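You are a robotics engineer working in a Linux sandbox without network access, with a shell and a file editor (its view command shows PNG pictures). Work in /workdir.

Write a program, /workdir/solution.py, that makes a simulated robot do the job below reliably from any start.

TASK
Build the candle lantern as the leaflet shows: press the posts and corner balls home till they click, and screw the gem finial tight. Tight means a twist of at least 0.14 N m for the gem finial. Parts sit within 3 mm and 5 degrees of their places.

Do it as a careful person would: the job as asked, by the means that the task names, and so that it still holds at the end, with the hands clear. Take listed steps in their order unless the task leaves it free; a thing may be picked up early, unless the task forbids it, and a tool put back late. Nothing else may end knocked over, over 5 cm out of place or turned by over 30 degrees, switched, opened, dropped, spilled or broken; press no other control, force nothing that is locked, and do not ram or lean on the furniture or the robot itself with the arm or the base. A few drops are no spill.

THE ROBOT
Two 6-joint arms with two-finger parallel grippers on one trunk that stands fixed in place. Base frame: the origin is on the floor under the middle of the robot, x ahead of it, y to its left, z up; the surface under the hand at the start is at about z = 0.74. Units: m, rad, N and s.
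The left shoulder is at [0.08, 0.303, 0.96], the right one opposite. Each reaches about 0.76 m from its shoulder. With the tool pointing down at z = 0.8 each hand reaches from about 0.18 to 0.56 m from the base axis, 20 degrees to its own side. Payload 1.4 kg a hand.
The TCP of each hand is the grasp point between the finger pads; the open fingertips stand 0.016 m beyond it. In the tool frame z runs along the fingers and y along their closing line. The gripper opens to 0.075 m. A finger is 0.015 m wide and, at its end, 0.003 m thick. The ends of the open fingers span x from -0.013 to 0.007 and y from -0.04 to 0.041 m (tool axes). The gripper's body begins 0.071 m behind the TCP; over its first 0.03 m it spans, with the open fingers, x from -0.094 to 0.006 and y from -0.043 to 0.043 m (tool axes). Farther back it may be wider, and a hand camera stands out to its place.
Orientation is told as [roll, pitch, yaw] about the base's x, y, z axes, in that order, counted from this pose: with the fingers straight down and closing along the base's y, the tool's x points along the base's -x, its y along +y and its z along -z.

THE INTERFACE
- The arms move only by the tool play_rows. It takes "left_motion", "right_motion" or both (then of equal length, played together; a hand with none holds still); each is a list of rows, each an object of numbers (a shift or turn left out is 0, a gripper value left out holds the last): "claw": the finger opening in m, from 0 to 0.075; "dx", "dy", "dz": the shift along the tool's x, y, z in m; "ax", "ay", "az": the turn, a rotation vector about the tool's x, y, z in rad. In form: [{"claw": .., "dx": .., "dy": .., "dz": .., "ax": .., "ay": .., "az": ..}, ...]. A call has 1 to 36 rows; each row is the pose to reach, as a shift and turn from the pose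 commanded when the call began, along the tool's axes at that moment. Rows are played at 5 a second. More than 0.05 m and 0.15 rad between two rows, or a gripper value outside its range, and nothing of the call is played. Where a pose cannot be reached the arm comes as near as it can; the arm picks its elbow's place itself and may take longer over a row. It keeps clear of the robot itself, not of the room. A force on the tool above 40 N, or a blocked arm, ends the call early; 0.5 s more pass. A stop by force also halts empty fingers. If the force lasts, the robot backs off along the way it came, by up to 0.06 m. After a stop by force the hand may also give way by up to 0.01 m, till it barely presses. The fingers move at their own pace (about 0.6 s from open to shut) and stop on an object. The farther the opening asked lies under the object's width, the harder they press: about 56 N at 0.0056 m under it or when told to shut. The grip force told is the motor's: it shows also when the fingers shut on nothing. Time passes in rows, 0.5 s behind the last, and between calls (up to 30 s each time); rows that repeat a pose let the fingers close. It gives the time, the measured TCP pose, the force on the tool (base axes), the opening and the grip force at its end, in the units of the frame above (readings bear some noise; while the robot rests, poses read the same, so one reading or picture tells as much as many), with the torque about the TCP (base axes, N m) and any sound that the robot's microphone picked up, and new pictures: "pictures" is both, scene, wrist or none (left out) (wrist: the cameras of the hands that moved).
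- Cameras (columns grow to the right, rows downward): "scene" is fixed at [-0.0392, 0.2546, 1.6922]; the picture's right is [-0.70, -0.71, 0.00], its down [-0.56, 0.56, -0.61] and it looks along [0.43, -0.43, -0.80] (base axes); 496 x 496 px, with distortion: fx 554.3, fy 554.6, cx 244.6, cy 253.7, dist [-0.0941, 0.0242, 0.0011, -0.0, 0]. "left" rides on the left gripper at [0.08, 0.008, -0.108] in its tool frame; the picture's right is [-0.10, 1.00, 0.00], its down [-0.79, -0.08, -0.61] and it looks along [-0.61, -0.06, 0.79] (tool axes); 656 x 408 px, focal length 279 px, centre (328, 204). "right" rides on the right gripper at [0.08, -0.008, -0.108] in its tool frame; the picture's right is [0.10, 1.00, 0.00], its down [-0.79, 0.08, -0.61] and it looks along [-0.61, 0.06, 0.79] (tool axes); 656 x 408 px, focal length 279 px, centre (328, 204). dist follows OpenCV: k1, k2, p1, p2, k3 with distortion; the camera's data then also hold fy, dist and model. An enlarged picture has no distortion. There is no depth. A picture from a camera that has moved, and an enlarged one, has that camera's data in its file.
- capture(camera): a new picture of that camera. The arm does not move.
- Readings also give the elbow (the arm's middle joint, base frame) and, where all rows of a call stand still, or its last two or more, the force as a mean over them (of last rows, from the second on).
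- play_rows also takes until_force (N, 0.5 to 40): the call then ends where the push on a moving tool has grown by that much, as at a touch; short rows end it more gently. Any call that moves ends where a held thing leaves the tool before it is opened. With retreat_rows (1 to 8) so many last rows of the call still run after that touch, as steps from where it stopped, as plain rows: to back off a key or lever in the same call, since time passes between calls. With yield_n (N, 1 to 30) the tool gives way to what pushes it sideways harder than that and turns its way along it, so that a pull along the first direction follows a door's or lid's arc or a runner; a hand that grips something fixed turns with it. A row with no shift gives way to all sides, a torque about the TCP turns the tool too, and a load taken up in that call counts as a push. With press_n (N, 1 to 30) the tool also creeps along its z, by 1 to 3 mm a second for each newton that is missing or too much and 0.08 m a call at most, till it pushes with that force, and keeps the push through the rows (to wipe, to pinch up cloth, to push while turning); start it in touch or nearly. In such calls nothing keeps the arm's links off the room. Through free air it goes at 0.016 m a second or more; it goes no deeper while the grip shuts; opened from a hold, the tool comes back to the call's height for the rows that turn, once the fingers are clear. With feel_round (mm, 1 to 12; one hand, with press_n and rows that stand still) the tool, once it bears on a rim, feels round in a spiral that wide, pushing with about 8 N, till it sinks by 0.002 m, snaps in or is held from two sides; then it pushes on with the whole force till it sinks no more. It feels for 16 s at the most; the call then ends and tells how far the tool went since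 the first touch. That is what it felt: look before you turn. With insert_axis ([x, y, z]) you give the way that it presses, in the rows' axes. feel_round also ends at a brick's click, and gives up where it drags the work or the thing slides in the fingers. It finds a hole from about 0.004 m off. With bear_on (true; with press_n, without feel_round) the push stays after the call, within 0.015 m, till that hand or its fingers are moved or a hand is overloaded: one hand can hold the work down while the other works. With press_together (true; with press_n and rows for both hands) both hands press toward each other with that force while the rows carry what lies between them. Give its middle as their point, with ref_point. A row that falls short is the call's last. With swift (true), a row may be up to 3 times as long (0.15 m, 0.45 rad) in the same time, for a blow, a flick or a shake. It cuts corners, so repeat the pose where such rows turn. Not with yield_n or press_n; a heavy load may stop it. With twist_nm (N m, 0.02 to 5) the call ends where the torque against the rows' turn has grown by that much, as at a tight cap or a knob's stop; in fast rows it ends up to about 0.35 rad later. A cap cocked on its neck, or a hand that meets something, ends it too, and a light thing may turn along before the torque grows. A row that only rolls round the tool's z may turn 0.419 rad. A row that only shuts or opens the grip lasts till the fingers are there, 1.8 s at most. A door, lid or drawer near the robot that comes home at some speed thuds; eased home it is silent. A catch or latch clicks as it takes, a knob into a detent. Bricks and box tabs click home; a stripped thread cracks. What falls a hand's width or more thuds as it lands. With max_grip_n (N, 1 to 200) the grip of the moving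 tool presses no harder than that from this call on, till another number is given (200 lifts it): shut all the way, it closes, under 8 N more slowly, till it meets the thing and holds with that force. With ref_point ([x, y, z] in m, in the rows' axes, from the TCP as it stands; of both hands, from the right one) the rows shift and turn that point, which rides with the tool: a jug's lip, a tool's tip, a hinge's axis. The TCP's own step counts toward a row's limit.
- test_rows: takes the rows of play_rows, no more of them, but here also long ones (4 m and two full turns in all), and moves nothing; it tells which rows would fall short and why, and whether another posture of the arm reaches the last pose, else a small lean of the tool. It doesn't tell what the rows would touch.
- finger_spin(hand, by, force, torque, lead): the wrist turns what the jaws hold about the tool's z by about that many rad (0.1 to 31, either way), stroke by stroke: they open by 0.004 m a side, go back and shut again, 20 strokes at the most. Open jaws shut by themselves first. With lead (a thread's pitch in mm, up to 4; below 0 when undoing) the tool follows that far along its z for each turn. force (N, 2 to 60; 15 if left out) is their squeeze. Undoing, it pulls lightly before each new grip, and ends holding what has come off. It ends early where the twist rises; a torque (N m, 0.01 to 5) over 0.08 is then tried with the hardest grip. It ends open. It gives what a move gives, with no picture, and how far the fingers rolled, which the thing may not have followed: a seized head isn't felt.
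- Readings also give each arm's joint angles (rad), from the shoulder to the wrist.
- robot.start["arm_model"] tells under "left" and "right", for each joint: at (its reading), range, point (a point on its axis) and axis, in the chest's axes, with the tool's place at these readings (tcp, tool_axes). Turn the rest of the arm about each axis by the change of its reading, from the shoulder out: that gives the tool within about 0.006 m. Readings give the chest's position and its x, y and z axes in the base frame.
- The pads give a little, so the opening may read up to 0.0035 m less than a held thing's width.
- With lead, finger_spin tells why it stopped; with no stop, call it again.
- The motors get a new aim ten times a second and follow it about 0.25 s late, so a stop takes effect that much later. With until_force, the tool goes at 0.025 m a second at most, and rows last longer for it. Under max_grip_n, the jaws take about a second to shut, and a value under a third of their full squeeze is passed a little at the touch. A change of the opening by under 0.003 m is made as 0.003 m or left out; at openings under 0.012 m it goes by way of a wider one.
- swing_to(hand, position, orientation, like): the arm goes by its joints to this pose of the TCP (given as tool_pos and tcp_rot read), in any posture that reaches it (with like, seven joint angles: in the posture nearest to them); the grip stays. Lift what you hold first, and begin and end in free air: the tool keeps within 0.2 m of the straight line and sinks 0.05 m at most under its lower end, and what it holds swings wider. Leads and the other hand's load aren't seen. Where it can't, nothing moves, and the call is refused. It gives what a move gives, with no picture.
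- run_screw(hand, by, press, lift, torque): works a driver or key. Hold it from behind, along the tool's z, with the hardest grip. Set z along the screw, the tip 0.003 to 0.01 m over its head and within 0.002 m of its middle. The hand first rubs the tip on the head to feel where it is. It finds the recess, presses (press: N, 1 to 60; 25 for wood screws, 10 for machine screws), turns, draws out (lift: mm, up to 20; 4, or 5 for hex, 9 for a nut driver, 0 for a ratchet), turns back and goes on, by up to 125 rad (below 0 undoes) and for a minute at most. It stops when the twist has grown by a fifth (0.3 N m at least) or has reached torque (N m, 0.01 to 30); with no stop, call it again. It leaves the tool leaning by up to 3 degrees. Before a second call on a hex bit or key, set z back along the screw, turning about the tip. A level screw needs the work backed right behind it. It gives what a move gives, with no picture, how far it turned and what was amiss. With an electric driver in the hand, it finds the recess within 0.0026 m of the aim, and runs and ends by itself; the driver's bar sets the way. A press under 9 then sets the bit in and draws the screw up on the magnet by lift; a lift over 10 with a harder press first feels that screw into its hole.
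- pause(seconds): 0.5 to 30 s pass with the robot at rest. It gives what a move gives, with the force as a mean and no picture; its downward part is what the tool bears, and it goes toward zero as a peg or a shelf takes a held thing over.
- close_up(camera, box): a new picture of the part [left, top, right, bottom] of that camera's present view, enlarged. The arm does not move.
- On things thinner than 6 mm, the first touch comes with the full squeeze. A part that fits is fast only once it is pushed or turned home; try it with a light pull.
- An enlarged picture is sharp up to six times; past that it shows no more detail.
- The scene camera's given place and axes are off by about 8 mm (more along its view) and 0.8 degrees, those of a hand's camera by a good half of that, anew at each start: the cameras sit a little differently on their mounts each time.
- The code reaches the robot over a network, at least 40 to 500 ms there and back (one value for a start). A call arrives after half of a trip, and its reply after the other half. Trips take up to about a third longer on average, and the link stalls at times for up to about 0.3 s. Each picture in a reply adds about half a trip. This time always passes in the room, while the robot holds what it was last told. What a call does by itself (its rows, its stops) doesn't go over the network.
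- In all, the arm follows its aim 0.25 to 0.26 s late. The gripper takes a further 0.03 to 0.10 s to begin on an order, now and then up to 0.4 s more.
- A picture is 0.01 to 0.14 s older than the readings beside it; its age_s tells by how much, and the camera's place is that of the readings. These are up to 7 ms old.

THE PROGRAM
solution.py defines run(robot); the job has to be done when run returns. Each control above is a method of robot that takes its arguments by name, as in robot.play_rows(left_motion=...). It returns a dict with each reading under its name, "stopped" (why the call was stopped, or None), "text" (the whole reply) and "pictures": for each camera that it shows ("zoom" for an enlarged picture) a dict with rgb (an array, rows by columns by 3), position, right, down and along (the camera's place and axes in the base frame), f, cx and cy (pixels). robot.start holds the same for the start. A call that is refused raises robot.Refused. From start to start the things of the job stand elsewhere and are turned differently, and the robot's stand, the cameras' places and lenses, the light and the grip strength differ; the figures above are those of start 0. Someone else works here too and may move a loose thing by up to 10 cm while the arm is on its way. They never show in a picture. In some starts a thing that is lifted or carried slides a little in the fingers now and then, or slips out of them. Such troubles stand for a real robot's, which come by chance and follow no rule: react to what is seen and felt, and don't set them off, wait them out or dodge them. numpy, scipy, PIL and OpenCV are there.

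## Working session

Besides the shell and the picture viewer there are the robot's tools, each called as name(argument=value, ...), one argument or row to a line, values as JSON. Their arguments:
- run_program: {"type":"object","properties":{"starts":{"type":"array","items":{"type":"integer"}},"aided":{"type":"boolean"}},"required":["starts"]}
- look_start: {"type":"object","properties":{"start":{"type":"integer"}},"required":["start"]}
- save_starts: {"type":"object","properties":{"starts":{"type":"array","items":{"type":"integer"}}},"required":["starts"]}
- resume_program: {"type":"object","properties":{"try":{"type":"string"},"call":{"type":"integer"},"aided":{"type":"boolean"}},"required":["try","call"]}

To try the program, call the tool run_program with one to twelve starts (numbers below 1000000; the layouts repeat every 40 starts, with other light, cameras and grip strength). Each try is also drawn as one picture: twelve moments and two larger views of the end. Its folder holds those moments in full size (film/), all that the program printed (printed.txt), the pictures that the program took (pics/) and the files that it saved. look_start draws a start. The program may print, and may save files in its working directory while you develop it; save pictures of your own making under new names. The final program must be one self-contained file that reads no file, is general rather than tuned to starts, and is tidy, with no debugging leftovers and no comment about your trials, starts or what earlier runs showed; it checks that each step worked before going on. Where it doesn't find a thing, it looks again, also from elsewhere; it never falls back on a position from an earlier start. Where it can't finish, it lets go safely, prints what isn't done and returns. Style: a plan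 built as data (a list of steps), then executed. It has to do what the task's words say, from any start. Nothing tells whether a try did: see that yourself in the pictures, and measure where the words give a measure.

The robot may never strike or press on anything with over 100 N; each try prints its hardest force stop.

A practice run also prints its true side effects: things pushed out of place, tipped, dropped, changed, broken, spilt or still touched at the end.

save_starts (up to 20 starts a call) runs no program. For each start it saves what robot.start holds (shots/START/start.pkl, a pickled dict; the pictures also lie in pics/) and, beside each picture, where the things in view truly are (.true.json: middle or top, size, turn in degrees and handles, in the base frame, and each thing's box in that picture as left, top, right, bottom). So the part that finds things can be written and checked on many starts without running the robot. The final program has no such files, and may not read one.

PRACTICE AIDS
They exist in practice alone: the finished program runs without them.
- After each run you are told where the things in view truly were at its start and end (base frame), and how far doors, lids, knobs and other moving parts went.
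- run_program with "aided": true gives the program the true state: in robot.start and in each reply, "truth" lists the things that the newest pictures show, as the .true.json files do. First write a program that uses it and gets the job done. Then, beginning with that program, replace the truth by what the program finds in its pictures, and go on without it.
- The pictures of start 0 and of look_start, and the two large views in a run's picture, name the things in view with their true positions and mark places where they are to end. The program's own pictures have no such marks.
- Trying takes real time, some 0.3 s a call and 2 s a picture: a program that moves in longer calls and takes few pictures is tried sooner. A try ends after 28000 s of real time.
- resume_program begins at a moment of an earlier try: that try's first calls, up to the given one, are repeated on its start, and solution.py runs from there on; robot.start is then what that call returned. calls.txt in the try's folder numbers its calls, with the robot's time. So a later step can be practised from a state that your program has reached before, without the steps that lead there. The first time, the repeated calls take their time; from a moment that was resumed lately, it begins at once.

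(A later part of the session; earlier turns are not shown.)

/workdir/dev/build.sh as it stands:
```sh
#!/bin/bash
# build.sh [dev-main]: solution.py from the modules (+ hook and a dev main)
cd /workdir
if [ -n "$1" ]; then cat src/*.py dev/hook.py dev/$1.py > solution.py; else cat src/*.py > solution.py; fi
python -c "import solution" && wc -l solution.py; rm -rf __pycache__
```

```bash
cd /workdir && wc -l src/*.py solution.py && diff -r tmp/src_046 src | head -200
```

```text
   117 src/a_geom.py
   138 src/b_shape.py
   203 src/c_parts.py
   352 src/d_vision.py
    80 src/e_kin.py
   101 src/f_belief.py
   231 src/g_arm.py
   158 src/h_room.py
   407 src/i_station.py
   176 src/j_grasps.py
   568 src/k_skills.py
    76 src/l_plan.py
  2713 solution.py
  5320 total
diff -r tmp/src_046/c_parts.py src/c_parts.py
186c186
<                      slants=range(-20, 21, 5)) for tint in (GOLD, GREY))
---
>                      echoes=[3 * Y], slants=range(-20, 21, 5)) for tint in (GOLD, GREY))
diff -r tmp/src_046/d_vision.py src/d_vision.py
332c332
<     if body.kind and fit.support < 0.8:
---
>     if body.kind and fit.support < (0.5 if body.kind.deep else 0.8):
diff -r tmp/src_046/i_station.py src/i_station.py
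181c181
<         if fit.seen < (0.4 if strict and fit.support < 0.7 else 0.22 if body.kind in (MIRROR, PANE) else 0.12):
---
>         if fit.seen < (0.4 if strict and fit.support < 0.7 else 0.22 if body.kind in (MIRROR, PANE, POST) else 0.12):
diff -r tmp/src_046/j_grasps.py src/j_grasps.py
158,159c158,159
< def lookouts(rooms, arm, points, facing, screen, rng):
<     """Tool poses from which the arm's camera sees the points, if it can along facing and past the screen (shape,
---
> def lookouts(rooms, arm, points, facing, screens, rng):
>     """Tool poses from which the arm's camera sees the points, if it can along facing and past the screens (shape,
173,174c173,174
<     shape, place = screen
<     costs += [6 * shape.hides(moved(inv(place), eye), moved(inv(place), points)).mean() for eye in eyes[best]]
---
>     for shape, place in screens:
>         costs += [6 * shape.hides(moved(inv(place), eye), moved(inv(place), points)).mean() for eye in eyes[best]]
diff -r tmp/src_046/k_skills.py src/k_skills.py
8c8
<     """A part in a hand and the seat that it is to go into; the bodies beside the seat that guide it, how well it must
---
>     """A part in a hand and the seat that it is to go into; the bodies that guide it or show the way, how well it must
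27a28,32
>     def landmarks(self, viewer):
>         """The guides for a camera to look at, the nearest first; the holder's sees only those beside the seat."""
>         guides = [guide for guide in self.guides if viewer is not self.arm or np.linalg.norm((guide.T - self.seat)[:2, 3]) < 0.08]
>         return sorted(guides, key=lambda guide: np.linalg.norm(gap(guide.pose(), viewer.camera.pose())[:3]))
> 
93c98
<         """Looks at what the hand holds: it may have slid in the fingers, or out of them."""
---
>         """Looks at what the hand holds: it may have slid in the fingers, or out of them; a pane may have swung round."""
100c105,110
<             self.look(viewer, [part])
---
>             held, pad = part.T, pose(part.kind.pad)
>             for swing in (0, 15, -15, 30, -30) if part.kind.deep and viewer is not arm else (0,):
>                 part.T = pad @ pose(R=turn(Y * swing * DEG)) @ inv(pad) @ held
>                 if self.look(viewer, [part], strict=bool(swing))[part]:
>                     return
>             part.T = held
134,135c144,146
<         if fitting.miss()[2] > height + 3 * MM:
<             arm.press(push, fitting.point())
---
>         for force in sorted({min(push, 9 * MM / arm.give(fitting.point())), push}):
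>             if fitting.miss()[2] > height + 3 * MM:
>                 arm.press(force, fitting.point())
295c306,307
<         for T in lookouts(rooms, viewer, points, facing, (arm.shape, arm.pose()), self.rng):
---
>         screens = [arm, *(body for body in self.seated.values() if body.kind.deep and body.parent)]
>         for T in lookouts(rooms, viewer, points, facing, [(screen.shape, screen.pose()) for screen in screens], self.rng):
310,311c322,323
<             seen.append(self.look(viewer, [mate], *([guide] for guide in fitting.guides))[mate])
<             if viewer is not fitting.arm:
---
>             seen.append(self.look(viewer, [mate], *([guide] for guide in fitting.landmarks(viewer)))[mate])
>             if viewer is not fitting.arm and fitting.miss()[2] > 0.8 * fitting.entry:
312a325,326
>             elif viewer is not fitting.arm:
>                 self.look(viewer, [fitting.part])
345c359,360
<             if self.lower(fitting, max(entry - 9 * MM, -2 * MM), aside) < max(entry - 3.5 * MM, entry / 2):
---
>             height = self.lower(fitting, max(entry - 9 * MM, -2 * MM), aside)
>             if height < max(entry - 3.5 * MM, entry / 2) and np.linalg.norm(fitting.miss()[:2]) < 7 * MM:
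431,432c446
<         guides = [body for body in self.located() if body.parent is mate and body.kind is step.guide
<                   and np.linalg.norm((body.T - seat)[:2, 3]) < 0.08]
---
>         guides = [body for body in self.located() if body.parent is mate and body.kind is step.guide]
```

```bash
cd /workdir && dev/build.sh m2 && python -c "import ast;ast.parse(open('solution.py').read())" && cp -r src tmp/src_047
```

```text
2713 solution.py
```

run_program(
  starts=[125,123,127,130,131,132,133,134,135,136],
)

```text
start 125: the program ran to its end; ended at 1777 s after 1361 calls; force stops 0; side effects: none; picture: runs/047_start125/film.png
truly, at the start (base frame, m): lantern plinth middle [0.446, -0.132, 0.753], turned -7.0 degrees; mirror pane middle [0.227, 0.16, 0.797], turned -87.0 degrees; lattice pane middle [0.295, 0.164, 0.797], turned -87.0 degrees; lattice pane middle [0.363, 0.168, 0.797], turned -87.0 degrees; lattice pane middle [0.43, 0.172, 0.797], turned -87.0 degrees; candle cup middle [0.198, -0.252, 0.758], turned -41.0 degrees; battery candle middle [0.253, -0.375, 0.781], turned -90.0 degrees; top frame middle [0.403, -0.299, 0.759], turned -172.0 degrees; lantern roof middle [0.446, -0.46, 0.774], turned -176.0 degrees; grooved post middle [0.235, 0.04, 0.808], turned -87.0 degrees; grooved post middle [0.303, 0.044, 0.808], turned -87.0 degrees; grooved post middle [0.371, 0.048, 0.808], turned -87.0 degrees; grooved post middle [0.439, 0.052, 0.808], turned -87.0 degrees; gem finial middle [0.241, -0.446, 0.76], turned 83.0 degrees; corner ball middle [0.303, -0.437, 0.758], turned 127.0 degrees; corner ball middle [0.317, -0.504, 0.758], turned 11.0 degrees
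truly, at the end (base frame, m): lantern plinth middle [0.319, -0.085, 0.753], turned 17.0 degrees; mirror pane middle [0.367, -0.07, 0.809], turned -73.0 degrees; lattice pane middle [0.304, -0.037, 0.809], turned 17.0 degrees; lattice pane middle [0.334, -0.132, 0.809], turned -163.0 degrees; lattice pane middle [0.271, -0.098, 0.809], turned -73.0 degrees; candle cup middle [0.319, -0.086, 0.772], turned -82.0 degrees; battery candle middle [0.318, -0.086, 0.797], turned -89.0 degrees; top frame middle [0.319, -0.085, 0.871], turned 16.0 degrees; lantern roof middle [0.319, -0.085, 0.895], turned -74.0 degrees; grooved post middle [0.381, -0.118, 0.808], turned -73.0 degrees; grooved post middle [0.352, -0.022, 0.808], turned 17.0 degrees; grooved post middle [0.257, -0.051, 0.808], turned -73.0 degrees; grooved post middle [0.286, -0.147, 0.808], turned -164.0 degrees; gem finial middle [0.319, -0.085, 0.924], turned -138.0 degrees; corner ball middle [0.253, -0.048, 0.885], turned -51.0 degrees; corner ball middle [0.355, -0.019, 0.885], turned 132.0 degrees
calls 1361 done 20 111 cup is not where it should be

start 123: the program ran to its end; ended at 1366 s after 1273 calls; force stops 0; side effects: none; picture: runs/047_start123/film.png
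truly, at the start (base frame, m): lantern plinth middle [0.377, -0.104, 0.753], turned 31.0 degrees; mirror pane middle [0.25, 0.169, 0.797], turned -89.0 degrees; lattice pane middle [0.318, 0.17, 0.797], turned -89.0 degrees; lattice pane middle [0.386, 0.17, 0.797], turned -89.0 degrees; lattice pane middle [0.454, 0.171, 0.797], turned -89.0 degrees; candle cup middle [0.248, -0.285, 0.76], turned -147.0 degrees; battery candle middle [0.241, -0.382, 0.781], turned -22.0 degrees; top frame middle [0.39, -0.297, 0.759], turned 76.0 degrees; lantern roof middle [0.463, -0.474, 0.774], turned -89.0 degrees; grooved post middle [0.253, 0.049, 0.808], turned -89.0 degrees; grooved post middle [0.321, 0.05, 0.808], turned -89.0 degrees; grooved post middle [0.389, 0.05, 0.808], turned -89.0 degrees; grooved post middle [0.457, 0.051, 0.808], turned -89.0 degrees; gem finial middle [0.221, -0.461, 0.76], turned -90.0 degrees; corner ball middle [0.35, -0.465, 0.758], turned 141.0 degrees; corner ball middle [0.306, -0.422, 0.758], turned -80.0 degrees
truly, at the end (base frame, m): lantern plinth middle [0.371, -0.099, 0.753], turned 33.0 degrees; mirror pane middle [0.413, -0.072, 0.809], turned 123.0 degrees; lattice pane middle [0.344, -0.057, 0.809], turned -147.0 degrees; lattice pane middle [0.399, -0.14, 0.809], turned -147.0 degrees; lattice pane middle [0.329, -0.126, 0.809], turned -56.0 degrees; candle cup middle [0.371, -0.099, 0.772], turned 112.0 degrees; battery candle middle [0.372, -0.099, 0.797], turned -10.0 degrees; top frame middle [0.371, -0.098, 0.871], turned 33.0 degrees; lantern roof middle [0.37, -0.099, 0.895], turned -57.0 degrees; grooved post middle [0.385, -0.03, 0.808], turned -147.0 degrees; grooved post middle [0.302, -0.084, 0.808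], turned -57.0 degrees; grooved post middle [0.356, -0.168, 0.808], turned -57.0 degrees; gem finial middle [0.37, -0.099, 0.924], turned 19.0 degrees; corner ball middle [0.444, -0.114, 0.885], turned 173.0 degrees; corner ball middle [0.355, -0.172, 0.885], turned 73.0 degrees; corner ball middle [0.298, -0.083, 0.885], turned -77.0 degrees
calls 1273 done 20

start 127: the program ran to its end; ended at 1734 s after 1462 calls; force stops 0; side effects: none; picture: runs/047_start127/film.png
truly, at the start (base frame, m): lantern plinth middle [0.475, -0.226, 0.753], turned 2.0 degrees; mirror pane middle [0.318, 0.082, 0.797], turned -91.0 degrees; lattice pane middle [0.386, 0.08, 0.797], turned -91.0 degrees; lattice pane middle [0.454, 0.079, 0.797], turned -91.0 degrees; lattice pane middle [0.522, 0.077, 0.797], turned -91.0 degrees; candle cup middle [0.266, -0.408, 0.76], turned 163.0 degrees; battery candle middle [0.4, -0.539, 0.781], turned -110.0 degrees; top frame middle [0.449, -0.442, 0.759], turned -94.0 degrees; lantern roof middle [0.497, -0.657, 0.772], turned 130.0 degrees; grooved post middle [0.317, -0.038, 0.808], turned -91.0 degrees; grooved post middle [0.385, -0.04, 0.808], turned -91.0 degrees; grooved post middle [0.453, -0.041, 0.808], turned -91.0 degrees; grooved post middle [0.521, -0.043, 0.808], turned -91.0 degrees; gem finial middle [0.251, -0.586, 0.76], turned 19.0 degrees; corner ball middle [0.214, -0.476, 0.75], turned -138.0 degrees; corner ball middle [0.341, -0.54, 0.758], turned -94.0 degrees
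truly, at the end (base frame, m): lantern plinth middle [0.39, -0.235, 0.753], turned 2.0 degrees; mirror pane middle [0.439, -0.234, 0.809], turned -88.0 degrees; lattice pane middle [0.388, -0.184, 0.809], turned -178.0 degrees; lattice pane middle [0.392, -0.285, 0.809], turned -178.0 degrees; lattice pane middle [0.34, -0.237, 0.809], turned 92.0 degrees; candle cup middle [0.389, -0.234, 0.772], turned 160.0 degrees; battery candle middle [0.388, -0.235, 0.797], turned 76.0 degrees; top frame middle [0.39, -0.235, 0.871], turned 1.0 degrees; lantern roof middle [0.389, -0.236, 0.895], turned -179.0 degrees; grooved post middle [0.438, -0.183, 0.808], turned -88.0 degrees; grooved post middle [0.441, -0.283, 0.808], turned 92.0 degrees; grooved post middle [0.338, -0.186, 0.808], turned -88.0 degrees; grooved post middle [0.341, -0.286, 0.808], turned -89.0 degrees; gem finial middle [0.389, -0.236, 0.924], turned 118.0 degrees; corner ball middle [0.444, -0.287, 0.885], turned 135.0 degrees; corner ball middle [0.336, -0.183, 0.885], turned 118.0 degrees
calls 1462 done 20 424 no camera shows seat for pane 1; 731 arm does not bring pane 3 into line with

start 130: the program ran to its end; ended at 2132 s after 1303 calls; force stops 0; side effects: none; picture: runs/047_start130/film.png
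truly, at the start (base frame, m): lantern plinth middle [0.312, -0.111, 0.753], turned 157.0 degrees; mirror pane middle [0.247, 0.189, 0.797], turned -93.0 degrees; lattice pane middle [0.315, 0.185, 0.797], turned -93.0 degrees; lattice pane middle [0.383, 0.181, 0.797], turned -93.0 degrees; lattice pane middle [0.451, 0.177, 0.797], turned -93.0 degrees; candle cup middle [0.233, -0.287, 0.76], turned 50.0 degrees; battery candle middle [0.22, -0.383, 0.781], turned 111.0 degrees; top frame middle [0.403, -0.325, 0.759], turned -90.0 degrees; lantern roof middle [0.435, -0.496, 0.774], turned -143.0 degrees; grooved post middle [0.241, 0.069, 0.808], turned -93.0 degrees; grooved post middle [0.309, 0.065, 0.808], turned -93.0 degrees; grooved post middle [0.377, 0.061, 0.808], turned -93.0 degrees; grooved post middle [0.445, 0.057, 0.808], turned -93.0 degrees; gem finial middle [0.16, -0.493, 0.752], turned 122.0 degrees; corner ball middle [0.232, -0.438, 0.758], turned 154.0 degrees; corner ball middle [0.303, -0.43, 0.758], turned -90.0 degrees
truly, at the end (base frame, m): lantern plinth middle [0.312, -0.11, 0.753], turned 157.0 degrees; mirror pane middle [0.358, -0.13, 0.809], turned -113.0 degrees; lattice pane middle [0.292, -0.157, 0.809], turned -23.0 degrees; candle cup middle [0.311, -0.111, 0.772], turned -18.0 degrees; battery candle middle [0.31, -0.112, 0.797], turned 147.0 degrees; top frame middle [0.311, -0.111, 0.871], turned 67.0 degrees; lantern roof middle [0.311, -0.111, 0.895], turned -23.0 degrees; grooved post middle [0.377, -0.084, 0.808], turned 157.0 degrees; grooved post middle [0.338, -0.176, 0.808], turned -113.0 degrees; grooved post middle [0.285, -0.045, 0.808], turned -113.0 degrees; grooved post middle [0.246, -0.137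, 0.808], turned -114.0 degrees; gem finial middle [0.311, -0.111, 0.924], turned 2.0 degrees; corner ball middle [0.381, -0.083, 0.885], turned -3.0 degrees; corner ball middle [0.339, -0.18, 0.885], turned 23.0 degrees; corner ball middle [0.283, -0.041, 0.885], turned -99.0 degrees; corner ball middle [0.241, -0.138, 0.885], turned 90.0 degrees
calls 1303 done 20

start 131: the program ran to its end; ended at 2003 s after 1262 calls; force stops 0; side effects: none; picture: runs/047_start131/film.png
truly, at the start (base frame, m): lantern plinth middle [0.47, -0.225, 0.753], turned -4.0 degrees; mirror pane middle [0.325, 0.079, 0.797], turned -90.0 degrees; lattice pane middle [0.393, 0.078, 0.797], turned -90.0 degrees; lattice pane middle [0.461, 0.077, 0.797], turned -90.0 degrees; lattice pane middle [0.529, 0.077, 0.797], turned -90.0 degrees; candle cup middle [0.356, -0.381, 0.76], turned 110.0 degrees; battery candle middle [0.374, -0.459, 0.781], turned 146.0 degrees; top frame middle [0.503, -0.394, 0.759], turned 87.0 degrees; lantern roof middle [0.544, -0.675, 0.771], turned -140.0 degrees; grooved post middle [0.326, -0.041, 0.808], turned -90.0 degrees; grooved post middle [0.394, -0.042, 0.808], turned -90.0 degrees; grooved post middle [0.462, -0.043, 0.808], turned -90.0 degrees; grooved post middle [0.53, -0.043, 0.808], turned -90.0 degrees; gem finial middle [0.474, -0.524, 0.76], turned -169.0 degrees; corner ball middle [0.417, -0.531, 0.758], turned 54.0 degrees; corner ball middle [0.322, -0.54, 0.758], turned -176.0 degrees
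truly, at the end (base frame, m): lantern plinth middle [0.387, -0.237, 0.753], turned -4.0 degrees; mirror pane middle [0.437, -0.241, 0.809], turned -94.0 degrees; lattice pane middle [0.391, -0.186, 0.809], turned 176.0 degrees; lattice pane middle [0.384, -0.287, 0.809], turned 176.0 degrees; lattice pane middle [0.337, -0.234, 0.809], turned -94.0 degrees; candle cup middle [0.387, -0.237, 0.772], turned -14.0 degrees; battery candle middle [0.386, -0.237, 0.797], turned -174.0 degrees; top frame middle [0.387, -0.237, 0.871], turned 85.0 degrees; lantern roof middle [0.387, -0.237, 0.895], turned -94.0 degrees; grooved post middle [0.441, -0.191, 0.808], turned -94.0 degrees; grooved post middle [0.433, -0.29, 0.808], turned 86.0 degrees; grooved post middle [0.341, -0.183, 0.808], turned -94.0 degrees; grooved post middle [0.333, -0.283, 0.808], turned -94.0 degrees; gem finial middle [0.387, -0.237, 0.924], turned -151.0 degrees; corner ball middle [0.444, -0.188, 0.885], turned 126.0 degrees; corner ball middle [0.339, -0.18, 0.885], turned -179.0 degrees
calls 1262 done 20

start 132: the program ran to its end; ended at 1621 s after 1351 calls; force stops 0; side effects: none; picture: runs/047_start132/film.png
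truly, at the start (base frame, m): lantern plinth middle [0.508, -0.144, 0.753], turned 27.0 degrees; mirror pane middle [0.385, 0.129, 0.797], turned -91.0 degrees; lattice pane middle [0.453, 0.128, 0.797], turned -91.0 degrees; lattice pane middle [0.521, 0.127, 0.797], turned -91.0 degrees; lattice pane middle [0.589, 0.126, 0.797], turned -91.0 degrees; candle cup middle [0.422, -0.301, 0.76], turned 172.0 degrees; battery candle middle [0.373, -0.413, 0.781], turned 53.0 degrees; top frame middle [0.553, -0.375, 0.759], turned -90.0 degrees; lantern roof middle [0.58, -0.624, 0.766], turned -114.0 degrees; grooved post middle [0.385, 0.009, 0.808], turned -91.0 degrees; grooved post middle [0.453, 0.008, 0.808], turned -91.0 degrees; grooved post middle [0.521, 0.007, 0.808], turned -91.0 degrees; grooved post middle [0.589, 0.006, 0.808], turned -91.0 degrees; gem finial middle [0.327, -0.551, 0.753], turned 79.0 degrees; corner ball middle [0.435, -0.534, 0.758], turned 43.0 degrees; corner ball middle [0.453, -0.48, 0.758], turned -90.0 degrees
truly, at the end (base frame, m): lantern plinth middle [0.367, -0.204, 0.753], turned 14.0 degrees; mirror pane middle [0.415, -0.191, 0.809], turned 104.0 degrees; lattice pane middle [0.355, -0.156, 0.809], turned -165.0 degrees; lattice pane middle [0.38, -0.253, 0.809], turned -165.0 degrees; lattice pane middle [0.318, -0.218, 0.809], turned -76.0 degrees; candle cup middle [0.367, -0.204, 0.772], turned -98.0 degrees; battery candle middle [0.367, -0.205, 0.797], turned 77.0 degrees; top frame middle [0.367, -0.204, 0.871], turned -76.0 degrees; lantern roof middle [0.366, -0.204, 0.895], turned -76.0 degrees; grooved post middle [0.402, -0.144, 0.808], turned -166.0 degrees; grooved post middle [0.428, -0.24, 0.808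], turned -76.0 degrees; grooved post middle [0.306, -0.169, 0.808], turned -165.0 degrees; grooved post middle [0.331, -0.265, 0.808], turned -75.0 degrees; gem finial middle [0.366, -0.204, 0.924], turned 87.0 degrees; corner ball middle [0.302, -0.165, 0.885], turned -77.0 degrees; corner ball middle [0.405, -0.139, 0.885], turned -47.0 degrees
calls 1351 done 20 47 cameras do not agree where plinth is; 414 plinth is not where it should be

start 133: the program ran to its end; ended at 2326 s after 1525 calls; force stops 0; side effects: none; picture: runs/047_start133/film.png
truly, at the start (base frame, m): lantern plinth middle [0.543, -0.099, 0.753], turned 6.0 degrees; mirror pane middle [0.378, 0.17, 0.797], turned -88.0 degrees; lattice pane middle [0.446, 0.172, 0.797], turned -88.0 degrees; lattice pane middle [0.514, 0.174, 0.797], turned -88.0 degrees; lattice pane middle [0.582, 0.176, 0.797], turned -88.0 degrees; candle cup middle [0.403, -0.295, 0.76], turned -90.0 degrees; battery candle middle [0.403, -0.375, 0.781], turned -90.0 degrees; top frame middle [0.553, -0.325, 0.759], turned -90.0 degrees; lantern roof middle [0.598, -0.517, 0.774], turned 133.0 degrees; grooved post middle [0.383, 0.05, 0.808], turned -88.0 degrees; grooved post middle [0.451, 0.052, 0.808], turned -88.0 degrees; grooved post middle [0.519, 0.054, 0.808], turned -88.0 degrees; grooved post middle [0.587, 0.056, 0.808], turned -88.0 degrees; gem finial middle [0.378, -0.455, 0.76], turned 127.0 degrees; corner ball middle [0.312, -0.362, 0.75], turned 138.0 degrees; corner ball middle [0.46, -0.386, 0.758], turned -139.0 degrees
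truly, at the end (base frame, m): lantern plinth middle [0.377, -0.171, 0.753], turned 11.0 degrees; mirror pane middle [0.425, -0.161, 0.809], turned -80.0 degrees; lattice pane middle [0.367, -0.122, 0.809], turned 10.0 degrees; lattice pane middle [0.393, -0.229, 0.809], turned -174.0 degrees; lattice pane middle [0.328, -0.18, 0.809], turned -79.0 degrees; candle cup middle [0.376, -0.17, 0.772], turned -108.0 degrees; battery candle middle [0.376, -0.17, 0.797], turned 65.0 degrees; top frame middle [0.376, -0.171, 0.871], turned 100.0 degrees; lantern roof middle [0.377, -0.172, 0.895], turned -170.0 degrees; grooved post middle [0.417, -0.113, 0.808], turned -169.0 degrees; grooved post middle [0.435, -0.211, 0.808], turned -78.0 degrees; grooved post middle [0.318, -0.131, 0.808], turned -169.0 degrees; grooved post middle [0.337, -0.229, 0.808], turned -170.0 degrees; gem finial middle [0.377, -0.172, 0.924], turned -145.0 degrees; corner ball middle [0.419, -0.11, 0.885], turned 123.0 degrees; corner ball middle [0.334, -0.233, 0.885], turned -157.0 degrees
calls 1525 done 20 436 plinth is not where it should be; 911 pane 3 lies otherwise than it seemed

start 134: the program ran to its end; ended at 1669 s after 1389 calls; force stops 0; side effects: none; picture: runs/047_start134/film.png
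truly, at the start (base frame, m): lantern plinth middle [0.465, 0.16, 0.753], turned 48.0 degrees; mirror pane middle [0.388, 0.438, 0.797], turned -91.0 degrees; lattice pane middle [0.456, 0.437, 0.797], turned -91.0 degrees; lattice pane middle [0.524, 0.436, 0.797], turned -91.0 degrees; lattice pane middle [0.592, 0.435, 0.797], turned -91.0 degrees; candle cup middle [0.392, -0.004, 0.76], turned 88.0 degrees; battery candle middle [0.311, -0.075, 0.759], turned 94.0 degrees; top frame middle [0.558, -0.058, 0.759], turned 51.0 degrees; lantern roof middle [0.6, -0.215, 0.774], turned -109.0 degrees; grooved post middle [0.388, 0.318, 0.808], turned -91.0 degrees; grooved post middle [0.456, 0.317, 0.808], turned -91.0 degrees; grooved post middle [0.524, 0.316, 0.808], turned -91.0 degrees; grooved post middle [0.592, 0.315, 0.808], turned -91.0 degrees; gem finial middle [0.367, -0.246, 0.76], turned 64.0 degrees; corner ball middle [0.518, -0.211, 0.758], turned 130.0 degrees; corner ball middle [0.432, -0.067, 0.758], turned -73.0 degrees
truly, at the end (base frame, m): lantern plinth middle [0.392, 0.171, 0.753], turned 58.0 degrees; top frame middle [0.392, 0.172, 0.871], turned -123.0 degrees; lantern roof middle [0.392, 0.171, 0.895], turned -33.0 degrees; grooved post middle [0.377, 0.24, 0.808], turned 57.0 degrees; gem finial middle [0.392, 0.171, 0.924], turned -5.0 degrees; corner ball middle [0.408, 0.098, 0.885], turned 128.0 degrees; corner ball middle [0.319, 0.156, 0.885], turned -74.0 degrees; corner ball middle [0.377, 0.245, 0.885], turned -17.0 degrees; corner ball middle [0.465, 0.187, 0.885], turned 93.0 degrees; pane board middle [0.498, 0.396, 0.758], turned -91.0 degrees
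calls 1389 done 20 1037 ball 2 is not where it should be

start 135: the program ran to its end; ended at 1393 s after 1197 calls; force stops 0; side effects: none; picture: runs/047_start135/film.png
truly, at the start (base frame, m): lantern plinth middle [0.347, -0.144, 0.753], turned -104.0 degrees; mirror pane middle [0.23, 0.137, 0.797], turned -92.0 degrees; lattice pane middle [0.298, 0.134, 0.797], turned -92.0 degrees; lattice pane middle [0.366, 0.131, 0.797], turned -92.0 degrees; lattice pane middle [0.434, 0.128, 0.797], turned -92.0 degrees; candle cup middle [0.278, -0.349, 0.76], turned 131.0 degrees; battery candle middle [0.191, -0.422, 0.778], turned 112.0 degrees; top frame middle [0.401, -0.37, 0.759], turned -88.0 degrees; lantern roof middle [0.436, -0.506, 0.774], turned -88.0 degrees; grooved post middle [0.227, 0.017, 0.808], turned -92.0 degrees; grooved post middle [0.295, 0.014, 0.808], turned -92.0 degrees; grooved post middle [0.363, 0.011, 0.808], turned -92.0 degrees; grooved post middle [0.431, 0.008, 0.808], turned -92.0 degrees; gem finial middle [0.216, -0.526, 0.76], turned -170.0 degrees; corner ball middle [0.295, -0.438, 0.758], turned 19.0 degrees; corner ball middle [0.363, -0.466, 0.758], turned 100.0 degrees
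truly, at the end (base frame, m): lantern plinth middle [0.347, -0.143, 0.753], turned -104.0 degrees; mirror pane middle [0.396, -0.156, 0.809], turned -104.0 degrees; lattice pane middle [0.359, -0.094, 0.809], turned 166.0 degrees; lattice pane middle [0.335, -0.191, 0.809], turned 165.0 degrees; candle cup middle [0.347, -0.142, 0.772], turned -109.0 degrees; battery candle middle [0.346, -0.142, 0.797], turned 123.0 degrees; top frame middle [0.348, -0.143, 0.871], turned 76.0 degrees; lantern roof middle [0.348, -0.143, 0.895], turned 76.0 degrees; grooved post middle [0.383, -0.204, 0.808], turned -104.0 degrees; grooved post middle [0.408, -0.107, 0.808], turned 165.0 degrees; grooved post middle [0.311, -0.082, 0.808], turned 165.0 degrees; grooved post middle [0.286, -0.179, 0.808], turned -105.0 degrees; gem finial middle [0.348, -0.143, 0.924], turned 62.0 degrees; corner ball middle [0.284, -0.181, 0.885], turned 138.0 degrees; corner ball middle [0.386, -0.207, 0.885], turned -156.0 degrees; corner ball middle [0.412, -0.105, 0.885], turned 71.0 degrees
calls 1197 done 20

start 136: the program ran to its end; ended at 1455 s after 1255 calls; force stops 0; side effects: none; picture: runs/047_start136/film.png
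truly, at the start (base frame, m): lantern plinth middle [0.431, -0.168, 0.753], turned 86.0 degrees; mirror pane middle [0.329, 0.112, 0.797], turned -86.0 degrees; lattice pane middle [0.397, 0.116, 0.797], turned -86.0 degrees; lattice pane middle [0.465, 0.121, 0.797], turned -86.0 degrees; lattice pane middle [0.532, 0.125, 0.797], turned -86.0 degrees; candle cup middle [0.332, -0.332, 0.76], turned 57.0 degrees; battery candle middle [0.362, -0.441, 0.781], turned -86.0 degrees; top frame middle [0.496, -0.366, 0.759], turned -139.0 degrees; lantern roof middle [0.547, -0.516, 0.774], turned -86.0 degrees; grooved post middle [0.339, -0.008, 0.808], turned -86.0 degrees; grooved post middle [0.406, -0.003, 0.808], turned -86.0 degrees; grooved post middle [0.474, 0.001, 0.808], turned -86.0 degrees; grooved post middle [0.542, 0.006, 0.808], turned -86.0 degrees; gem finial middle [0.364, -0.551, 0.76], turned -86.0 degrees; corner ball middle [0.303, -0.535, 0.75], turned -150.0 degrees; corner ball middle [0.416, -0.492, 0.758], turned -86.0 degrees
truly, at the end (base frame, m): lantern plinth middle [0.388, -0.175, 0.753], turned 86.0 degrees; mirror pane middle [0.438, -0.178, 0.809], turned -94.0 degrees; lattice pane middle [0.392, -0.125, 0.809], turned 177.0 degrees; lattice pane middle [0.386, -0.224, 0.809], turned 177.0 degrees; lattice pane middle [0.339, -0.172, 0.809], turned -94.0 degrees; candle cup middle [0.389, -0.174, 0.772], turned 144.0 degrees; battery candle middle [0.389, -0.173, 0.797], turned 111.0 degrees; top frame middle [0.388, -0.175, 0.871], turned -94.0 degrees; lantern roof middle [0.388, -0.175, 0.895], turned -94.0 degrees; grooved post middle [0.441, -0.128, 0.808], turned 176.0 degrees; grooved post middle [0.435, -0.228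, 0.808], turned 176.0 degrees; grooved post middle [0.342, -0.122, 0.808], turned -94.0 degrees; grooved post middle [0.335, -0.221, 0.808], turned -94.0 degrees; gem finial middle [0.388, -0.175, 0.924], turned 164.0 degrees; corner ball middle [0.339, -0.118, 0.885], turned 130.0 degrees; corner ball middle [0.445, -0.126, 0.885], turned 134.0 degrees
calls 1255 done 20
```

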